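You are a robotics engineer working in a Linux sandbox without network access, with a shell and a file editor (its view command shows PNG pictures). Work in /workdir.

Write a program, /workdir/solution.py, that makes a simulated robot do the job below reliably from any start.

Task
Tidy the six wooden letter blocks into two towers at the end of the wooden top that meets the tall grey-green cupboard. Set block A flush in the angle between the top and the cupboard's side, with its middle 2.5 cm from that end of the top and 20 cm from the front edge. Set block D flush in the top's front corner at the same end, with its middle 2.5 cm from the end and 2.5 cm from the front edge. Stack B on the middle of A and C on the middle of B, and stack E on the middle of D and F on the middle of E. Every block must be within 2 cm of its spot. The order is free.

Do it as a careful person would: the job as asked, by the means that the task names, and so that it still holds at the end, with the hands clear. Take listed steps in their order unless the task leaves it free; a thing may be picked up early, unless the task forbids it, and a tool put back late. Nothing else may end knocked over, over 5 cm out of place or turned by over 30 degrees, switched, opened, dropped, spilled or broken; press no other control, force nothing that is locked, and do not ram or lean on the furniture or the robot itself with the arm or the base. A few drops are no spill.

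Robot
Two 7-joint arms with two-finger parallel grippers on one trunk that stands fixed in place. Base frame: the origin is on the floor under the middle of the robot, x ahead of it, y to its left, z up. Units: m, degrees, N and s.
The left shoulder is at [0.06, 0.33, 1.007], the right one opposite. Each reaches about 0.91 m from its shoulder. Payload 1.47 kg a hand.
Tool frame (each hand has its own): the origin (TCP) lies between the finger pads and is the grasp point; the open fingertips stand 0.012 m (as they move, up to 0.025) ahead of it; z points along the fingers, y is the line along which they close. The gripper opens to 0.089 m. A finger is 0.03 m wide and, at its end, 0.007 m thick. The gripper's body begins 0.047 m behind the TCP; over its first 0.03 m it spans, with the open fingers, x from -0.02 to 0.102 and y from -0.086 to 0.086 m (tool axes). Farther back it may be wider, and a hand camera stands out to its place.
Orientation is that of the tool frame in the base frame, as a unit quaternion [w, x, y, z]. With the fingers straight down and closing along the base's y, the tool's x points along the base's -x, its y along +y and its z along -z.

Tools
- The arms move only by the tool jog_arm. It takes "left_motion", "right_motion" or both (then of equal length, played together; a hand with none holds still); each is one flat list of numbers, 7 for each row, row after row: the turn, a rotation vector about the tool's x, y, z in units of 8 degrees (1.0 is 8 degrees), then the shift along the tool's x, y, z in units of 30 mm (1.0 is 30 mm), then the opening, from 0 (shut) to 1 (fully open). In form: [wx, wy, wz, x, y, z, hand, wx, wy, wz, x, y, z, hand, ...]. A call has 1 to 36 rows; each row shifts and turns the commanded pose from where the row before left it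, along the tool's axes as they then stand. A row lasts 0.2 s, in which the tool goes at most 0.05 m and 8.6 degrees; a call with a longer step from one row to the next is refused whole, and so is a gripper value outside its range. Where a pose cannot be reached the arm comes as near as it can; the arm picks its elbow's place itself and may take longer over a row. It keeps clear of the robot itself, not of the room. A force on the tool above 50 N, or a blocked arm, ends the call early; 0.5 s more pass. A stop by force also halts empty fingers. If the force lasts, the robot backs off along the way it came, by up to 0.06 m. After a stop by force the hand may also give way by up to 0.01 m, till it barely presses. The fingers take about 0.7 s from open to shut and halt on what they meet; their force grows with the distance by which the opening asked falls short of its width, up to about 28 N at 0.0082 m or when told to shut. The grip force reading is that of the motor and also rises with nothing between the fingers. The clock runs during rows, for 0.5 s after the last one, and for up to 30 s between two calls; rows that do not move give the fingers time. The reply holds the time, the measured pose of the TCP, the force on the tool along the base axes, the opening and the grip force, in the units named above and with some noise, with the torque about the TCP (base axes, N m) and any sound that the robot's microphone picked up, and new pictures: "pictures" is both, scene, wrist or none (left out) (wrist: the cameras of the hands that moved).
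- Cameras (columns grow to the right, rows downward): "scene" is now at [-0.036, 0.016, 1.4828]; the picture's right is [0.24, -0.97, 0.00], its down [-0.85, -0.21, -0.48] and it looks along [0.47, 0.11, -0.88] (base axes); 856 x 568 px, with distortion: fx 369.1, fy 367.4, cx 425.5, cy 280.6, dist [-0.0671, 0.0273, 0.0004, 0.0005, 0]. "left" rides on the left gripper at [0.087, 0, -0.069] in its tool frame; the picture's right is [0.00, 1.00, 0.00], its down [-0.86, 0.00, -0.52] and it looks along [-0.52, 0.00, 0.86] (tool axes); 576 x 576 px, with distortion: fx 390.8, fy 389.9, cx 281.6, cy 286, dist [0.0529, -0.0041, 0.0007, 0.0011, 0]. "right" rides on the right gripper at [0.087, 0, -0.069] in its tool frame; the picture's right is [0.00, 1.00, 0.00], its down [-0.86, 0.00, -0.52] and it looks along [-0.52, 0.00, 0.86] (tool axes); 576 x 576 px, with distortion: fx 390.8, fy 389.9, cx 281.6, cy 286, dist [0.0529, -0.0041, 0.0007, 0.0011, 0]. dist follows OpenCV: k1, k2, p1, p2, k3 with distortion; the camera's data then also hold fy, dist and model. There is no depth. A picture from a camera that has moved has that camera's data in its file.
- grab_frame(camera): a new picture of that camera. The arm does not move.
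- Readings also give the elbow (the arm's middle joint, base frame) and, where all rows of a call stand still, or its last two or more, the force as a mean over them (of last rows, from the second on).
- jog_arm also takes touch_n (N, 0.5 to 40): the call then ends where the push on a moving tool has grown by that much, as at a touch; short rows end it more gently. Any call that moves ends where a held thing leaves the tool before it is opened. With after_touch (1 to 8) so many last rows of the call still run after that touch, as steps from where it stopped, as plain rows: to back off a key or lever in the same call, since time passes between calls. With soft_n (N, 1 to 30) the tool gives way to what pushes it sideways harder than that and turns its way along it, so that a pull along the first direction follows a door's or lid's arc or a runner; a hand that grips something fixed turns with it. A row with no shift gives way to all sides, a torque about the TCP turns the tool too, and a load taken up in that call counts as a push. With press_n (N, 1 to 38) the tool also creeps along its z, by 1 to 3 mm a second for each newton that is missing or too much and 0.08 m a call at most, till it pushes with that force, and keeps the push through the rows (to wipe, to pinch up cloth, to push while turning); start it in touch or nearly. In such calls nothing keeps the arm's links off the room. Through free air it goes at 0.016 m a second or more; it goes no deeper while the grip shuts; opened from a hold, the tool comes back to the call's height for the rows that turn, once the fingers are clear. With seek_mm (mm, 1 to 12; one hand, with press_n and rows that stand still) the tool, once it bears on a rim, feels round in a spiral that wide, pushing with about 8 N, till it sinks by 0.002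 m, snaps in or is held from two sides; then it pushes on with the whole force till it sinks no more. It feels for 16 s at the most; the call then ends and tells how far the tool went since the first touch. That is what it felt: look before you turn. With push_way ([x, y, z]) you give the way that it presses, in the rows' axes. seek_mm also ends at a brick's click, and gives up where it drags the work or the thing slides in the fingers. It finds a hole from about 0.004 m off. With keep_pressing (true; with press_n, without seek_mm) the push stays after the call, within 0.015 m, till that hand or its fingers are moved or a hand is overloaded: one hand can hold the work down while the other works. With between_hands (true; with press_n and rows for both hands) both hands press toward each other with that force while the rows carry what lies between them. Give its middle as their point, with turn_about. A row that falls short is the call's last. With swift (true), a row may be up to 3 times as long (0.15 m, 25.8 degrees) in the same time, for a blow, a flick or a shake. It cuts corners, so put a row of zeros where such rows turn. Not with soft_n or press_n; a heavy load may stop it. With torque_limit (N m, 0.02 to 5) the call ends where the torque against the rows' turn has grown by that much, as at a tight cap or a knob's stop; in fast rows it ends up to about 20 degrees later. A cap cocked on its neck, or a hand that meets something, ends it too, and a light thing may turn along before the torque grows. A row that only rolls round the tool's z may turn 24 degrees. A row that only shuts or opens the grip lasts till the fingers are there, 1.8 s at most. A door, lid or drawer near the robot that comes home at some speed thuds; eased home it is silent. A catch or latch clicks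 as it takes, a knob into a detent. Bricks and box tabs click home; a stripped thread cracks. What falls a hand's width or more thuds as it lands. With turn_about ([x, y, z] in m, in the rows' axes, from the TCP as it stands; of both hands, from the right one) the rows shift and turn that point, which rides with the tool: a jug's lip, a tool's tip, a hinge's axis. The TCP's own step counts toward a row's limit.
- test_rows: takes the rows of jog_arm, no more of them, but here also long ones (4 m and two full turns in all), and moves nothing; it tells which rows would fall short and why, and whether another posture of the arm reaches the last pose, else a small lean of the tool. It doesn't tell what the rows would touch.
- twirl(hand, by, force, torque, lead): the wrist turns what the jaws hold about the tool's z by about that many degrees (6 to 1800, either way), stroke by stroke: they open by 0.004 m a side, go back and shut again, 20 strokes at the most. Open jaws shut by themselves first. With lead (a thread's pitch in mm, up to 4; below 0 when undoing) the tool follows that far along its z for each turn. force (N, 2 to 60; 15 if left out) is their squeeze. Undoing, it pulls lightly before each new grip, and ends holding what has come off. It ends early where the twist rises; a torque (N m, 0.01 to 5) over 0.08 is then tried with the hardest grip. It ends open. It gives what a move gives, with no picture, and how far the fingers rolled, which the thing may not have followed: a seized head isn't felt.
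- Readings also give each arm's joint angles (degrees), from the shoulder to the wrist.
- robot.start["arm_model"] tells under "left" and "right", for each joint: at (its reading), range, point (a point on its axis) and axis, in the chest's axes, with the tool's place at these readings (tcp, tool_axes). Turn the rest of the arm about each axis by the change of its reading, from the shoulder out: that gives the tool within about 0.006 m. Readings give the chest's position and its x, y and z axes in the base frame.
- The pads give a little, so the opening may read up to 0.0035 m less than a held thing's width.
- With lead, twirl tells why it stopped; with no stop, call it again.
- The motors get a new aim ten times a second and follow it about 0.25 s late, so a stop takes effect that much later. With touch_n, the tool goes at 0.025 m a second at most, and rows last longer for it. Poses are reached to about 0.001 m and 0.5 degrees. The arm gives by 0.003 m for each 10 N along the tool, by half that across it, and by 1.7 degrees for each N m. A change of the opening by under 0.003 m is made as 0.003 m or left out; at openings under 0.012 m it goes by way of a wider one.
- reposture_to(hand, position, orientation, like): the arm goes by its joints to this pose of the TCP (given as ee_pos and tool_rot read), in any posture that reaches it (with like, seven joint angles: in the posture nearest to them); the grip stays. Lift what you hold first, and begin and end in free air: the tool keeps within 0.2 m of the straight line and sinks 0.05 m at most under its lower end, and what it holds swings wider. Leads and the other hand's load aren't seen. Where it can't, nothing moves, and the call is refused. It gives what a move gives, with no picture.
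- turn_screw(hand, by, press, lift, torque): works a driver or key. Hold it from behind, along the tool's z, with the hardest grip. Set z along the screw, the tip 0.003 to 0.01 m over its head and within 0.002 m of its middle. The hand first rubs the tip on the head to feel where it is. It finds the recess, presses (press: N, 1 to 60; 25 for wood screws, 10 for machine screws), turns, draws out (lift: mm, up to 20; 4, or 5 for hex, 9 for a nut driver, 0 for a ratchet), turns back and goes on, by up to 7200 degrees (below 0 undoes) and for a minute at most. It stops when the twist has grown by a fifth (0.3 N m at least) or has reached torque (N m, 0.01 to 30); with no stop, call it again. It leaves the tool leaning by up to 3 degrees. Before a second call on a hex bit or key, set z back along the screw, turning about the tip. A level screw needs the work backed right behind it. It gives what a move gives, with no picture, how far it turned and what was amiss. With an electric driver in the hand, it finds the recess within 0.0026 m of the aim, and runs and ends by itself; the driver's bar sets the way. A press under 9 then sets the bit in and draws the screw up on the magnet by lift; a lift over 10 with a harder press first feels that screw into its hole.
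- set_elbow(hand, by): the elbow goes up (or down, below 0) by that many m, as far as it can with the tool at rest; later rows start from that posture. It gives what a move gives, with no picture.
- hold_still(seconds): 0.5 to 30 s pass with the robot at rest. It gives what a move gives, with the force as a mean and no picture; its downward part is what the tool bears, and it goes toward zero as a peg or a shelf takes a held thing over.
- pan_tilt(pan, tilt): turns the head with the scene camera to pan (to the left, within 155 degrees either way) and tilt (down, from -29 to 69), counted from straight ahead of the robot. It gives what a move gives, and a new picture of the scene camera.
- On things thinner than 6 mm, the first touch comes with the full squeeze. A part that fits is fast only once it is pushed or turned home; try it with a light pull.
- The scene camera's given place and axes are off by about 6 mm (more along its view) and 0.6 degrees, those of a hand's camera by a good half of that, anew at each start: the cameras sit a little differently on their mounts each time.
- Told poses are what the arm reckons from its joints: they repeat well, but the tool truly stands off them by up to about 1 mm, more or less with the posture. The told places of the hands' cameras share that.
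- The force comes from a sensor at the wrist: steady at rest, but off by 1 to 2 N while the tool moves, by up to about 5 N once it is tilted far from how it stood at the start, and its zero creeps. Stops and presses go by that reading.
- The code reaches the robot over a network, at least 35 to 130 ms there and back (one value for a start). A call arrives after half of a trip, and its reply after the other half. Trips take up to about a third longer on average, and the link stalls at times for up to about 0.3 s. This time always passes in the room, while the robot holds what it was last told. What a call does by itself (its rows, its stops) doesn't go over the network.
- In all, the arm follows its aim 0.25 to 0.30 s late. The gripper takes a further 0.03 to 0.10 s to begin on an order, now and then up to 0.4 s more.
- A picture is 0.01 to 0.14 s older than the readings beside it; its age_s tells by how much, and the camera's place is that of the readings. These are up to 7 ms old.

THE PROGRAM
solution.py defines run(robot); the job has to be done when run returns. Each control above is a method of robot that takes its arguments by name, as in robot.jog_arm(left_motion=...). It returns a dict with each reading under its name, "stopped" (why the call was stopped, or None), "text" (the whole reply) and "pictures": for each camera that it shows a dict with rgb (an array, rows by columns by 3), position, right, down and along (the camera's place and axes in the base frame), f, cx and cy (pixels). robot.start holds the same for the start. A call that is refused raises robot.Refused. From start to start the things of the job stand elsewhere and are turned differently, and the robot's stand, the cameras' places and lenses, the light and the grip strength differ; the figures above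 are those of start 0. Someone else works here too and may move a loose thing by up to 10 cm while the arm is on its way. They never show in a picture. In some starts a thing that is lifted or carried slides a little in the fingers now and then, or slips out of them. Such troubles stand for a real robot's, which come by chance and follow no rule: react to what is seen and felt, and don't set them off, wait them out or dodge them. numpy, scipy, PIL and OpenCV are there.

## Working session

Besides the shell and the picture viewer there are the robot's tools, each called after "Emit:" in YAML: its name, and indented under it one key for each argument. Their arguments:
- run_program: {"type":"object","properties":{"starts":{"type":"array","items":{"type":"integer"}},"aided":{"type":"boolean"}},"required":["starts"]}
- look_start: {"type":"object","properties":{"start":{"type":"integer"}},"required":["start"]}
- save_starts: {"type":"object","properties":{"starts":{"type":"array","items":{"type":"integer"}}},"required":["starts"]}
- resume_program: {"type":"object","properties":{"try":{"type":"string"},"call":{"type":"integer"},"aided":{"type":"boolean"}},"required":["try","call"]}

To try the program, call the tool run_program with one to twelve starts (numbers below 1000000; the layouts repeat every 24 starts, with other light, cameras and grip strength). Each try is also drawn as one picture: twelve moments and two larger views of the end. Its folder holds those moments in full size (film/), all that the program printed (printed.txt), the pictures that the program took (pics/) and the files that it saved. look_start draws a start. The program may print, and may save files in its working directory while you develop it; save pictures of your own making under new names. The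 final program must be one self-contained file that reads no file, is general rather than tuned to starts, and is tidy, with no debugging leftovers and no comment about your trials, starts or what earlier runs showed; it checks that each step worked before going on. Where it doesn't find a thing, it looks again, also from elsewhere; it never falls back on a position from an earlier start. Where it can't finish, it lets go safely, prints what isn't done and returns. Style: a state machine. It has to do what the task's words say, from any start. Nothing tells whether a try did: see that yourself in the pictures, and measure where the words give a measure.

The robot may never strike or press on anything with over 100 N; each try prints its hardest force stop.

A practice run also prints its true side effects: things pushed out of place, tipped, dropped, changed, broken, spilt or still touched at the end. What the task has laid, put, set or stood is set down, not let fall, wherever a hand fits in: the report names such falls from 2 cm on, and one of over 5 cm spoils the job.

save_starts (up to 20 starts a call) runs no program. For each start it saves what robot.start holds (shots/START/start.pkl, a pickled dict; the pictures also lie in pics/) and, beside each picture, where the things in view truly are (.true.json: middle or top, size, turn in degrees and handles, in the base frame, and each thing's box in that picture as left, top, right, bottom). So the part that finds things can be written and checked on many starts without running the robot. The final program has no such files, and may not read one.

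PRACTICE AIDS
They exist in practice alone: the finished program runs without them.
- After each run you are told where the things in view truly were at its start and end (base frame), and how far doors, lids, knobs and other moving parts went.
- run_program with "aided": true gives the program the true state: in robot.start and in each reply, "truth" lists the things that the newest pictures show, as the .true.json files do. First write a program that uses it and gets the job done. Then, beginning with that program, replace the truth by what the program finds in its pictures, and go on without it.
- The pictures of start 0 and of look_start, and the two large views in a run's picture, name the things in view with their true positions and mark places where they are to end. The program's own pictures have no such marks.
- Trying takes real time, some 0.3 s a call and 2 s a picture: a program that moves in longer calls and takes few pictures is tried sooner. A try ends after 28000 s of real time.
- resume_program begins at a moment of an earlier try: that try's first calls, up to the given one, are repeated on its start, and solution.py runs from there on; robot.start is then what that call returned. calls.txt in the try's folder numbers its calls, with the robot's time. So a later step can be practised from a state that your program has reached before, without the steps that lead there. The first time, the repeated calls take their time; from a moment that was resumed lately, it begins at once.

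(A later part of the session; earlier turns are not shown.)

Emit:
run_program:
  starts: [112,113,114,115,116,117,118,119,120,121,122,123]
  aided: false

```text
start 112: the program ran to its end; ended at 308 s after 134 calls; force stops 0; side effects: none; picture: runs/027_start112/film.png
truly, at the start (base frame, m): letter block middle [0.55, 0.192, 0.87], turned 90.0 degrees; letter block middle [0.543, 0.025, 0.87], turned -71.0 degrees; letter block middle [0.43, 0.012, 0.87], turned 90.0 degrees; letter block middle [0.43, 0.192, 0.87], turned 90.0 degrees; letter block middle [0.56, 0.102, 0.87], turned 90.0 degrees; letter block middle [0.423, 0.119, 0.87], turned -42.0 degrees; used nappy middle [0.46, 0.35, 0.877]; linen cupboard door middle [0.488, -0.484, 1.07], turned to 0.0 degrees (shut 0.0, open 100.0); wipes warmer lid middle [0.739, 0.06, 0.959], turned to -0.0 degrees (shut 0.0, open 105.0); baby scale tare button middle [0.544, 0.48, 0.877], slid to -0.0 (shut 0.0, open 0.002)
truly, at the end (base frame, m): letter block middle [0.555, -0.199, 0.87], turned -90.0 degrees; letter block middle [0.555, -0.2, 0.91], turned -90.0 degrees; letter block middle [0.556, -0.199, 0.95], turned -180.0 degrees; letter block middle [0.381, -0.198, 0.87], turned 0.0 degrees; letter block middle [0.381, -0.197, 0.91], turned 90.0 degrees; letter block middle [0.381, -0.197, 0.95], turned -90.0 degrees; linen cupboard door middle [0.488, -0.484, 1.07], turned to 0.0 degrees (shut 0.0, open 100.0); fresh nappy middle [0.45, 0.53, 0.861]; used nappy middle [0.46, 0.35, 0.877]; baby scale tare button middle [0.544, 0.48, 0.877], slid to -0.0 (shut 0.0, open 0.002); folded bath towel middle [0.674, -0.382, 1.032], turned -90.0 degrees; folded bath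 towel middle [0.677, -0.379, 0.97], turned -90.0 degrees; folded bath towel middle [0.677, -0.383, 0.908], turned -91.0 degrees
truly, parts that move: linen cupboard door turns from 0 (shut) to 100 (open) degrees: 0 at the start, 0 to 0 on the way, 0 at the end; wipes warmer lid turns from 0 (shut) to 105 (open) degrees: -0 at the start, -0 to -0 on the way, -0 at the end; baby scale tare button slides from 0 (shut) to 2 (open) mm: -0 at the start, -0 to -0 on the way, -0 at the end; wipes warmer power button slides from 0 (shut) to 2 (open) mm: -0 at the start, -0 to -0 on the way, -0 at the end; bath thermometer power button slides from 0 (shut) to 2 (open) mm: -0 at the start, -0 to -0 on the way, -0 at the end; cleaning cupboard door turns from 0 (shut) to 100 (open) degrees: 0 at the start, 0 to 0 on the way, 0 at the end
Block B slipped out of the fingers.
Both towers stand.

start 113: the program ran to its end; ended at 414 s after 137 calls; force stops 0; side effects: none; picture: runs/027_start113/film.png
truly, at the start (base frame, m): letter block middle [0.7, 0.23, 0.87], turned 90.0 degrees; letter block middle [0.713, 0.073, 0.87], turned 40.0 degrees; letter block middle [0.592, 0.063, 0.87], turned 22.0 degrees; letter block middle [0.58, 0.23, 0.87], turned 90.0 degrees; letter block middle [0.71, 0.14, 0.87], turned 90.0 degrees; letter block middle [0.59, 0.14, 0.87], turned 90.0 degrees; used nappy middle [0.61, 0.35, 0.877]
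truly, at the end (base frame, m): letter block middle [0.706, -0.2, 0.87], turned 0.0 degrees; letter block middle [0.705, -0.202, 0.91], turned -82.0 degrees; letter block middle [0.705, -0.203, 0.95], turned -78.0 degrees; letter block middle [0.531, -0.201, 0.87], turned 90.0 degrees; letter block middle [0.531, -0.202, 0.91], turned 90.0 degrees; letter block middle [0.531, -0.201, 0.95], turned 90.0 degrees; linen cupboard door middle [0.638, -0.484, 1.07], turned to 0.0 degrees (shut 0.0, open 100.0); fresh nappy middle [0.6, 0.53, 0.861]; used nappy middle [0.61, 0.35, 0.877]; bath thermometer power button middle [0.59, 0.695, 0.875], slid to -0.0 (shut 0.0, open 0.002)
truly, parts that move: bath thermometer power button slides from 0 (shut) to 2 (open) mm: -0 at the start, -0 to -0 on the way, -0 at the end; linen cupboard door turns from 0 (shut) to 100 (open) degrees: 0 at the start, 0 to 0 on the way, 0 at the end; wipes warmer power button slides from 0 (shut) to 2 (open) mm: -0 at the start, -0 to -0 on the way, -0 at the end; wipes warmer lid turns from 0 (shut) to 105 (open) degrees: -0 at the start, -0 to -0 on the way, -0 at the end; baby scale tare button slides from 0 (shut) to 2 (open) mm: -0 at the start, -0 to -0 on the way, -0 at the end; top care drawer slides from 0 (shut) to 376 (open) mm: 0 at the start, 0 to 0 on the way, 0 at the end; cleaning cupboard door turns from 0 (shut) to 100 (open) degrees: 0 at the start, 0 to 0 on the way, 0 at the end
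Both towers stand.

start 114: the program ran to its end; ended at 271 s after 111 calls; force stops 0; side effects: none; picture: runs/027_start114/film.png
truly, at the start (base frame, m): letter block middle [0.6, 0.21, 0.87], turned 90.0 degrees; letter block middle [0.617, 0.014, 0.87], turned -158.0 degrees; letter block middle [0.48, 0.03, 0.87], turned 90.0 degrees; letter block middle [0.48, 0.21, 0.87], turned 90.0 degrees; letter block middle [0.599, 0.101, 0.87], turned 119.0 degrees; letter block middle [0.49, 0.12, 0.87], turned 90.0 degrees; used nappy middle [0.51, 0.35, 0.877]; fresh nappy middle [0.5, 0.53, 0.861]; wipes warmer power button middle [0.711, 0.13, 0.87], slid to -0.0 (shut 0.0, open 0.002); linen cupboard door middle [0.538, -0.484, 1.07], turned to 0.0 degrees (shut 0.0, open 100.0)
truly, at the end (base frame, m): letter block middle [0.605, -0.2, 0.87], turned -90.0 degrees; letter block middle [0.606, -0.2, 0.91], turned -180.0 degrees; letter block middle [0.607, -0.201, 0.95], turned -180.0 degrees; letter block middle [0.43, -0.199, 0.87], turned 90.0 degrees; letter block middle [0.431, -0.2, 0.91], turned 90.0 degrees; letter block middle [0.432, -0.2, 0.95], turned 90.0 degrees; linen cupboard door middle [0.538, -0.484, 1.07], turned to 0.0 degrees (shut 0.0, open 100.0); fresh nappy middle [0.5, 0.53, 0.861]; used nappy middle [0.51, 0.35, 0.877]; baby scale tare button middle [0.594, 0.48, 0.877], slid to -0.0 (shut 0.0, open 0.002)
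truly, parts that move: wipes warmer power button slides from 0 (shut) to 2 (open) mm: -0 at the start, -0 to -0 on the way, -0 at the end; linen cupboard door turns from 0 (shut) to 100 (open) degrees: 0 at the start, 0 to 0 on the way, 0 at the end; bath thermometer power button slides from 0 (shut) to 2 (open) mm: -0 at the start, -0 to -0 on the way, -0 at the end; baby scale tare button slides from 0 (shut) to 2 (open) mm: -0 at the start, -0 to -0 on the way, -0 at the end; wipes warmer lid turns from 0 (shut) to 105 (open) degrees: -0 at the start, -0 to -0 on the way, -0 at the end; cleaning cupboard door turns from 0 (shut) to 100 (open) degrees: 0 at the start, 0 to 0 on the way, 0 at the end
Both towers stand.

start 115: the program ran to its end; ended at 1346 s after 441 calls; force stops 0; side effects: none; picture: runs/027_start115/film.png
truly, at the start (base frame, m): letter block middle [0.7, 0.173, 0.87], turned 90.0 degrees; letter block middle [0.688, -0.023, 0.87], turned 5.0 degrees; letter block middle [0.58, -0.007, 0.87], turned 90.0 degrees; letter block middle [0.58, 0.173, 0.87], turned 90.0 degrees; letter block middle [0.703, 0.082, 0.87], turned -131.0 degrees; letter block middle [0.59, 0.083, 0.87], turned 90.0 degrees; used nappy middle [0.61, 0.35, 0.877]; fresh nappy middle [0.6, 0.53, 0.861]
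truly, at the end (base frame, m): letter block middle [0.706, -0.198, 0.87], turned -90.0 degrees; letter block middle [0.707, -0.198, 0.91], turned -82.0 degrees; letter block middle [0.707, -0.197, 0.95], turned 12.0 degrees; letter block middle [0.532, -0.198, 0.87], turned 90.0 degrees; letter block middle [0.531, -0.198, 0.91], turned -180.0 degrees; letter block middle [0.531, -0.197, 0.95], turned 90.0 degrees; linen cupboard door middle [0.638, -0.484, 1.07], turned to 0.0 degrees (shut 0.0, open 100.0); fresh nappy middle [0.6, 0.53, 0.861]; used nappy middle [0.61, 0.35, 0.877]; bath thermometer power button middle [0.59, 0.695, 0.875], slid to -0.0 (shut 0.0, open 0.002)
truly, parts that move: bath thermometer power button slides from 0 (shut) to 2 (open) mm: -0 at the start, -0 to -0 on the way, -0 at the end; linen cupboard door turns from 0 (shut) to 100 (open) degrees: 0 at the start, 0 to 0 on the way, 0 at the end; wipes warmer power button slides from 0 (shut) to 2 (open) mm: -0 at the start, -0 to -0 on the way, -0 at the end; wipes warmer lid turns from 0 (shut) to 105 (open) degrees: -0 at the start, -0 to -0 on the way, -0 at the end; baby scale tare button slides from 0 (shut) to 2 (open) mm: -0 at the start, -0 to -0 on the way, -0 at the end; top care drawer slides from 0 (shut) to 376 (open) mm: 0 at the start, 0 to 0 on the way, 0 at the end; cleaning cupboard door turns from 0 (shut) to 100 (open) degrees: 0 at the start, 0 to 0 on the way, 0 at the end
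Block A slipped out of the fingers.
Block A slipped out of the fingers.
Block B slipped out of the fingers.
Block B slipped out of the fingers.
Block B slipped out of the fingers.
Block E slipped out of the fingers.
Block F slipped out of the fingers.
Both towers stand.

start 116: the program ran to its end; ended at 281 s after 118 calls; force stops 0; side effects: none; picture: runs/027_start116/film.png
truly, at the start (base frame, m): letter block middle [0.55, 0.224, 0.87], turned 90.0 degrees; letter block middle [0.552, 0.032, 0.87], turned 11.0 degrees; letter block middle [0.43, 0.044, 0.87], turned 90.0 degrees; letter block middle [0.43, 0.224, 0.87], turned 90.0 degrees; letter block middle [0.543, 0.136, 0.87], turned -126.0 degrees; letter block middle [0.43, 0.116, 0.87], turned -124.0 degrees; used nappy middle [0.46, 0.4, 0.877]; linen cupboard door middle [0.488, -0.434, 1.07], turned to 0.0 degrees (shut 0.0, open 100.0); wipes warmer power button middle [0.661, 0.18, 0.87], slid to -0.0 (shut 0.0, open 0.002); baby scale tare button middle [0.544, 0.53, 0.877], slid to -0.0 (shut 0.0, open 0.002); wipes warmer lid middle [0.739, 0.11, 0.959], turned to -0.0 degrees (shut 0.0, open 105.0); fresh nappy middle [0.45, 0.58, 0.861]
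truly, at the end (base frame, m): letter block middle [0.556, -0.147, 0.87], turned -90.0 degrees; letter block middle [0.557, -0.146, 0.91], turned 0.0 degrees; letter block middle [0.557, -0.147, 0.95], turned 90.0 degrees; letter block middle [0.381, -0.148, 0.87], turned 90.0 degrees; letter block middle [0.381, -0.148, 0.91], turned 180.0 degrees; letter block middle [0.382, -0.147, 0.95], turned 180.0 degrees; linen cupboard door middle [0.488, -0.434, 1.07], turned to 0.0 degrees (shut 0.0, open 100.0); used nappy middle [0.46, 0.4, 0.877]; fresh nappy middle [0.45, 0.58, 0.861]; baby scale tare button middle [0.544, 0.53, 0.877], slid to -0.0 (shut 0.0, open 0.002)
truly, parts that move: linen cupboard door turns from 0 (shut) to 100 (open) degrees: 0 at the start, 0 to 0 on the way, 0 at the end; wipes warmer power button slides from 0 (shut) to 2 (open) mm: -0 at the start, -0 to -0 on the way, -0 at the end; baby scale tare button slides from 0 (shut) to 2 (open) mm: -0 at the start, -0 to -0 on the way, -0 at the end; wipes warmer lid turns from 0 (shut) to 105 (open) degrees: -0 at the start, -0 to -0 on the way, -0 at the end; bath thermometer power button slides from 0 (shut) to 2 (open) mm: -0 at the start, -0 to -0 on the way, -0 at the end; cleaning cupboard door turns from 0 (shut) to 100 (open) degrees: 0 at the start, 0 to 0 on the way, 0 at the end
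Both towers stand.

start 117: the program ran to its end; ended at 474 s after 185 calls; force stops 0; side effects: none; picture: runs/027_start117/film.png
truly, at the start (base frame, m): letter block middle [0.6, 0.335, 0.87], turned 90.0 degrees; weighing top top [0.53, 0.43, 0.85], turned 90.0 degrees; letter block middle [0.6, 0.155, 0.87], turned 90.0 degrees; letter block middle [0.494, 0.138, 0.87], turned -12.0 degrees; letter block middle [0.48, 0.335, 0.87], turned 90.0 degrees; letter block middle [0.61, 0.245, 0.87], turned 90.0 degrees; letter block middle [0.476, 0.263, 0.87], turned -108.0 degrees; used nappy middle [0.51, 0.45, 0.877]; baby scale tare button middle [0.594, 0.58, 0.877], slid to -0.0 (shut 0.0, open 0.002); fresh nappy middle [0.5, 0.63, 0.861]; linen cupboard door middle [0.538, -0.384, 1.07], turned to 0.0 degrees (shut 0.0, open 100.0); wipes warmer power button middle [0.711, 0.23, 0.87], slid to -0.0 (shut 0.0, open 0.002)
truly, at the end (base frame, m): letter block middle [0.604, -0.098, 0.87], turned -1.0 degrees; letter block middle [0.604, -0.098, 0.91], turned 89.0 degrees; letter block middle [0.604, -0.097, 0.95], turned 0.0 degrees; letter block middle [0.43, -0.099, 0.87], turned 180.0 degrees; letter block middle [0.43, -0.1, 0.91], turned -90.0 degrees; letter block middle [0.43, -0.099, 0.95], turned 179.0 degrees; linen cupboard door middle [0.538, -0.384, 1.07], turned to 0.0 degrees (shut 0.0, open 100.0); used nappy middle [0.51, 0.45, 0.877]; fresh nappy middle [0.5, 0.63, 0.861]; baby scale tare button middle [0.594, 0.58, 0.877], slid to -0.0 (shut 0.0, open 0.002)
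truly, parts that move: baby scale tare button slides from 0 (shut) to 2 (open) mm: -0 at the start, -0 to -0 on the way, -0 at the end; linen cupboard door turns from 0 (shut) to 100 (open) degrees: 0 at the start, 0 to 0 on the way, 0 at the end; wipes warmer power button slides from 0 (shut) to 2 (open) mm: -0 at the start, -0 to -0 on the way, -0 at the end; bath thermometer power button slides from 0 (shut) to 2 (open) mm: -0 at the start, -0 to -0 on the way, -0 at the end; wipes warmer lid turns from 0 (shut) to 105 (open) degrees: -0 at the start, -0 to -0 on the way, -0 at the end; top care drawer slides from 0 (shut) to 376 (open) mm: 0 at the start, 0 to 0 on the way, 0 at the end; cleaning cupboard door turns from 0 (shut) to 100 (open) degrees: 0 at the start, 0 to 0 on the way, 0 at the end
Block E slipped out of the fingers.
Block E slipped out of the fingers.
Both towers stand.

start 118: the program ran to its end; ended at 292 s after 125 calls; force stops 0; side effects: none; picture: runs/027_start118/film.png
truly, at the start (base frame, m): letter block middle [0.6, 0.208, 0.87], turned 90.0 degrees; letter block middle [0.593, 0.01, 0.87], turned -134.0 degrees; letter block middle [0.495, 0.007, 0.87], turned -127.0 degrees; letter block middle [0.48, 0.208, 0.87], turned 90.0 degrees; letter block middle [0.615, 0.099, 0.87], turned 91.0 degrees; letter block middle [0.473, 0.105, 0.87], turned 49.0 degrees; bath thermometer power button middle [0.49, 0.695, 0.875], slid to -0.0 (shut 0.0, open 0.002); bath thermometer middle [0.49, 0.736, 0.862], turned 90.0 degrees; fresh nappy middle [0.5, 0.53, 0.861]; linen cupboard door middle [0.538, -0.484, 1.07], turned to 0.0 degrees (shut 0.0, open 100.0); baby scale tare button middle [0.594,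 0.48, 0.877], slid to -0.0 (shut 0.0, open 0.002); used nappy middle [0.51, 0.35, 0.877]
truly, at the end (base frame, m): letter block middle [0.607, -0.197, 0.87], turned 0.0 degrees; letter block middle [0.607, -0.196, 0.91], turned -180.0 degrees; letter block middle [0.608, -0.196, 0.95], turned -180.0 degrees; letter block middle [0.432, -0.199, 0.87], turned 90.0 degrees; letter block middle [0.432, -0.198, 0.91], turned 90.0 degrees; letter block middle [0.433, -0.197, 0.95], turned 0.0 degrees; linen cupboard door middle [0.538, -0.484, 1.07], turned to 0.0 degrees (shut 0.0, open 100.0); fresh nappy middle [0.5, 0.53, 0.861]; used nappy middle [0.51, 0.35, 0.877]; baby scale tare button middle [0.594, 0.48, 0.877], slid to -0.0 (shut 0.0, open 0.002); bath thermometer middle [0.49, 0.736, 0.862], turned 90.0 degrees
truly, parts that move: bath thermometer power button slides from 0 (shut) to 2 (open) mm: -0 at the start, -0 to -0 on the way, -0 at the end; linen cupboard door turns from 0 (shut) to 100 (open) degrees: 0 at the start, 0 to 0 on the way, 0 at the end; baby scale tare button slides from 0 (shut) to 2 (open) mm: -0 at the start, -0 to -0 on the way, -0 at the end; wipes warmer power button slides from 0 (shut) to 2 (open) mm: -0 at the start, -0 to -0 on the way, -0 at the end; wipes warmer lid turns from 0 (shut) to 105 (open) degrees: -0 at the start, -0 to -0 on the way, -0 at the end; cleaning cupboard door turns from 0 (shut) to 100 (open) degrees: 0 at the start, 0 to 0 on the way, 0 at the end
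Block D slipped out of the fingers.
Both towers stand.

start 119: the program ran to its end; ended at 389 s after 130 calls; force stops 0; side effects: none; picture: runs/027_start119/film.png
truly, at the start (base frame, m): letter block middle [0.7, 0.219, 0.87], turned 90.0 degrees; letter block middle [0.692, 0.034, 0.87], turned 92.0 degrees; letter block middle [0.574, 0.017, 0.87], turned 146.0 degrees; letter block middle [0.58, 0.219, 0.87], turned 90.0 degrees; letter block middle [0.715, 0.109, 0.87], turned 58.0 degrees; letter block middle [0.59, 0.129, 0.87], turned 90.0 degrees; used nappy middle [0.61, 0.35, 0.877]; fresh nappy middle [0.6, 0.53, 0.861]
truly, at the end (base frame, m): letter block middle [0.705, -0.198, 0.87], turned 0.0 degrees; letter block middle [0.705, -0.199, 0.91], turned 8.0 degrees; letter block middle [0.704, -0.199, 0.95], turned 102.0 degrees; letter block middle [0.532, -0.198, 0.87], turned 90.0 degrees; letter block middle [0.532, -0.199, 0.91], turned 0.0 degrees; letter block middle [0.532, -0.199, 0.95], turned 90.0 degrees; linen cupboard door middle [0.638, -0.484, 1.07], turned to 0.0 degrees (shut 0.0, open 100.0); fresh nappy middle [0.6, 0.53, 0.861]; used nappy middle [0.61, 0.35, 0.877]; bath thermometer power button middle [0.59, 0.695, 0.875], slid to -0.0 (shut 0.0, open 0.002)
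truly, parts that move: bath thermometer power button slides from 0 (shut) to 2 (open) mm: -0 at the start, -0 to -0 on the way, -0 at the end; linen cupboard door turns from 0 (shut) to 100 (open) degrees: 0 at the start, 0 to 0 on the way, 0 at the end; wipes warmer power button slides from 0 (shut) to 2 (open) mm: -0 at the start, -0 to -0 on the way, -0 at the end; wipes warmer lid turns from 0 (shut) to 105 (open) degrees: -0 at the start, -0 to -0 on the way, -0 at the end; baby scale tare button slides from 0 (shut) to 2 (open) mm: -0 at the start, -0 to -0 on the way, -0 at the end; cleaning cupboard door turns from 0 (shut) to 100 (open) degrees: 0 at the start, 0 to 0 on the way, 0 at the end
Both towers stand.

start 120: the program ran to its end; ended at 272 s after 115 calls; force stops 0; side effects: none; picture: runs/027_start120/film.png
truly, at the start (base frame, m): letter block middle [0.55, 0.247, 0.87], turned 90.0 degrees; letter block middle [0.55, 0.067, 0.87], turned 90.0 degrees; letter block middle [0.429, 0.074, 0.87], turned -12.0 degrees; letter block middle [0.43, 0.247, 0.87], turned 90.0 degrees; letter block middle [0.542, 0.138, 0.87], turned 111.0 degrees; letter block middle [0.428, 0.159, 0.87], turned -123.0 degrees; used nappy middle [0.46, 0.4, 0.877]; linen cupboard door middle [0.488, -0.434, 1.07], turned to 0.0 degrees (shut 0.0, open 100.0)
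truly, at the end (base frame, m): letter block middle [0.555, -0.148, 0.87], turned 0.0 degrees; letter block middle [0.556, -0.149, 0.91], turned 90.0 degrees; letter block middle [0.557, -0.15, 0.95], turned 0.0 degrees; letter block middle [0.379, -0.15, 0.87], turned 90.0 degrees; letter block middle [0.379, -0.151, 0.91], turned 90.0 degrees; letter block middle [0.379, -0.151, 0.95], turned 180.0 degrees; linen cupboard door middle [0.488, -0.434, 1.07], turned to 0.0 degrees (shut 0.0, open 100.0); used nappy middle [0.46, 0.4, 0.877]; fresh nappy middle [0.45, 0.58, 0.861]; baby scale tare button middle [0.544, 0.53, 0.877], slid to -0.0 (shut 0.0, open 0.002); folded bath towel middle [0.674, -0.332, 1.032], turned -90.0 degrees; bath thermometer middle [0.44, 0.786, 0.862], turned 90.0 degrees; folded bath towel middle [0.677, -0.329, 0.97], turned -90.0 degrees; folded bath towel middle [0.677, -0.333, 0.908], turned -91.0 degrees
truly, parts that move: linen cupboard door turns from 0 (shut) to 100 (open) degrees: 0 at the start, 0 to 0 on the way, 0 at the end; baby scale tare button slides from 0 (shut) to 2 (open) mm: -0 at the start, -0 to -0 on the way, -0 at the end; bath thermometer power button slides from 0 (shut) to 2 (open) mm: -0 at the start, -0 to -0 on the way, -0 at the end; wipes warmer power button slides from 0 (shut) to 2 (open) mm: -0 at the start, -0 to -0 on the way, -0 at the end; wipes warmer lid turns from 0 (shut) to 105 (open) degrees: -0 at the start, -0 to -0 on the way, -0 at the end; cleaning cupboard door turns from 0 (shut) to 100 (open) degrees: 0 at the start, 0 to 0 on the way, 0 at the end
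Both towers stand.

start 121: the program ran to its end; ended at 283 s after 114 calls; force stops 0; side effects: none; picture: runs/027_start121/film.png
truly, at the start (base frame, m): letter block middle [0.602, 0.294, 0.87], turned -107.0 degrees; letter block middle [0.6, 0.101, 0.87], turned 90.0 degrees; letter block middle [0.496, 0.099, 0.87], turned -170.0 degrees; letter block middle [0.48, 0.281, 0.87], turned 90.0 degrees; letter block middle [0.61, 0.191, 0.87], turned 90.0 degrees; letter block middle [0.509, 0.198, 0.87], turned 137.0 degrees; used nappy middle [0.51, 0.4, 0.877]; wipes warmer lid middle [0.789, 0.11, 0.959], turned to -0.0 degrees (shut 0.0, open 105.0); wipes warmer power button middle [0.711, 0.18, 0.87], slid to -0.0 (shut 0.0, open 0.002); wipes warmer middle [0.788, 0.11, 0.901], turned -90.0 degrees; linen cupboard door middle [0.538, -0.434, 1.07], turned to 0.0 degrees (shut 0.0, open 100.0); baby scale tare button middle [0.594, 0.53, 0.877], slid to -0.0 (shut 0.0, open 0.002); fresh nappy middle [0.5, 0.58, 0.861]
truly, at the end (base frame, m): letter block middle [0.606, -0.148, 0.87], turned 90.0 degrees; letter block middle [0.607, -0.148, 0.91], turned 90.0 degrees; letter block middle [0.607, -0.147, 0.95], turned -180.0 degrees; letter block middle [0.431, -0.149, 0.87], turned 90.0 degrees; letter block middle [0.432, -0.148, 0.91], turned 90.0 degrees; letter block middle [0.433, -0.147, 0.95], turned 90.0 degrees; linen cupboard door middle [0.538, -0.434, 1.07], turned to 0.0 degrees (shut 0.0, open 100.0); used nappy middle [0.51, 0.4, 0.877]; fresh nappy middle [0.5, 0.58, 0.861]; baby scale tare button middle [0.594, 0.53, 0.877], slid to -0.0 (shut 0.0, open 0.002)
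truly, parts that move: wipes warmer lid turns from 0 (shut) to 105 (open) degrees: -0 at the start, -0 to -0 on the way, -0 at the end; wipes warmer power button slides from 0 (shut) to 2 (open) mm: -0 at the start, -0 to -0 on the way, -0 at the end; linen cupboard door turns from 0 (shut) to 100 (open) degrees: 0 at the start, 0 to 0 on the way, 0 at the end; baby scale tare button slides from 0 (shut) to 2 (open) mm: -0 at the start, -0 to -0 on the way, -0 at the end; bath thermometer power button slides from 0 (shut) to 2 (open) mm: -0 at the start, -0 to -0 on the way, -0 at the end; cleaning cupboard door turns from 0 (shut) to 100 (open) degrees: 0 at the start, 0 to 0 on the way, 0 at the end
Both towers stand.

start 122: the program ran to its end; ended at 252 s after 110 calls; force stops 0; side effects: none; picture: runs/027_start122/film.png
truly, at the start (base frame, m): letter block middle [0.65, 0.121, 0.87], turned 90.0 degrees; letter block middle [0.643, -0.042, 0.87], turned 125.0 degrees; letter block middle [0.53, -0.059, 0.87], turned 90.0 degrees; letter block middle [0.53, 0.121, 0.87], turned 90.0 degrees; letter block middle [0.647, 0.037, 0.87], turned -170.0 degrees; letter block middle [0.549, 0.022, 0.87], turned 111.0 degrees; bath thermometer power button middle [0.54, 0.645, 0.875], slid to -0.0 (shut 0.0, open 0.002); bath thermometer middle [0.54, 0.686, 0.862], turned 90.0 degrees; fresh nappy middle [0.55, 0.48, 0.861]; baby scale tare button middle [0.644, 0.43, 0.877], slid to -0.0 (shut 0.0, open 0.002); used nappy middle [0.56, 0.3, 0.877]; linen cupboard door middle [0.588, -0.534, 1.07], turned to 0.0 degrees (shut 0.0, open 100.0)
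truly, at the end (base frame, m): letter block middle [0.656, -0.248, 0.87], turned 0.0 degrees; letter block middle [0.655, -0.248, 0.91], turned 89.0 degrees; letter block middle [0.654, -0.248, 0.95], turned 90.0 degrees; letter block middle [0.481, -0.248, 0.87], turned 90.0 degrees; letter block middle [0.481, -0.247, 0.91], turned 180.0 degrees; letter block middle [0.48, -0.246, 0.95], turned 90.0 degrees; linen cupboard door middle [0.588, -0.534, 1.07], turned to 0.0 degrees (shut 0.0, open 100.0); fresh nappy middle [0.55, 0.48, 0.861]; used nappy middle [0.56, 0.3, 0.877]; bath thermometer power button middle [0.54, 0.645, 0.875], slid to -0.0 (shut 0.0, open 0.002); bath thermometer middle [0.54, 0.686, 0.862], turned 90.0 degrees; baby scale tare button middle [0.644, 0.43, 0.877], slid to -0.0 (shut 0.0, open 0.002)
truly, parts that move: bath thermometer power button slides from 0 (shut) to 2 (open) mm: -0 at the start, -0 to -0 on the way, -0 at the end; baby scale tare button slides from 0 (shut) to 2 (open) mm: -0 at the start, -0 to -0 on the way, -0 at the end; linen cupboard door turns from 0 (shut) to 100 (open) degrees: 0 at the start, 0 to 0 on the way, 0 at the end; wipes warmer power button slides from 0 (shut) to 2 (open) mm: -0 at the start, -0 to -0 on the way, -0 at the end; wipes warmer lid turns from 0 (shut) to 105 (open) degrees: -0 at the start, -0 to -0 on the way, -0 at the end; cleaning cupboard door turns from 0 (shut) to 100 (open) degrees: 0 at the start, 0 to 0 on the way, 0 at the end
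Both towers stand.

start 123: the program ran to its end; ended at 393 s after 140 calls; force stops 0; side effects: none; picture: runs/027_start123/film.png
truly, at the start (base frame, m): letter block middle [0.75, 0.179, 0.87], turned 90.0 degrees; letter block middle [0.75, -0.001, 0.87], turned 90.0 degrees; letter block middle [0.638, 0.012, 0.87], turned 104.0 degrees; letter block middle [0.63, 0.179, 0.87], turned 90.0 degrees; letter block middle [0.76, 0.089, 0.87], turned 90.0 degrees; letter block middle [0.632, 0.075, 0.87], turned -165.0 degrees; used nappy middle [0.66, 0.3, 0.877]
truly, at the end (base frame, m): letter block middle [0.755, -0.247, 0.87], turned 16.0 degrees; letter block middle [0.755, -0.249, 0.91], turned 16.0 degrees; letter block middle [0.755, -0.249, 0.95], turned 20.0 degrees; letter block middle [0.582, -0.247, 0.87], turned 90.0 degrees; letter block middle [0.584, -0.247, 0.91], turned 90.0 degrees; letter block middle [0.583, -0.247, 0.95], turned 180.0 degrees; linen cupboard door middle [0.688, -0.534, 1.07], turned to 0.0 degrees (shut 0.0, open 100.0); fresh nappy middle [0.65, 0.48, 0.861]
truly, parts that move: linen cupboard door turns from 0 (shut) to 100 (open) degrees: 0 at the start, 0 to 0 on the way, 0 at the end; wipes warmer power button slides from 0 (shut) to 2 (open) mm: -0 at the start, -0 to -0 on the way, -0 at the end; wipes warmer lid turns from 0 (shut) to 105 (open) degrees: -0 at the start, -0 to -0 on the way, -0 at the end; baby scale tare button slides from 0 (shut) to 2 (open) mm: -0 at the start, -0 to -0 on the way, -0 at the end; bath thermometer power button slides from 0 (shut) to 2 (open) mm: -0 at the start, -0 to -0 on the way, -0 at the end; top care drawer slides from 0 (shut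) to 376 (open) mm: 0 at the start, 0 to 0 on the way, 0 at the end; cleaning cupboard door turns from 0 (shut) to 100 (open) degrees: 0 at the start, 0 to 0 on the way, 0 at the end
Both towers stand.
```

```bash
cd /workdir; python3 - <<'E'
import cv2,numpy as np
out=[]
for s in (123,115):
    im=cv2.imread(f'runs/027_start{s}/film.png')[600:,:640]
    out.append(cv2.resize(im[110:300,180:600],None,fx=3.4,fy=3.4,interpolation=cv2.INTER_CUBIC))
cv2.imwrite('/tmp/a.png',np.vstack(out))
E
```

```text
(no output)
```

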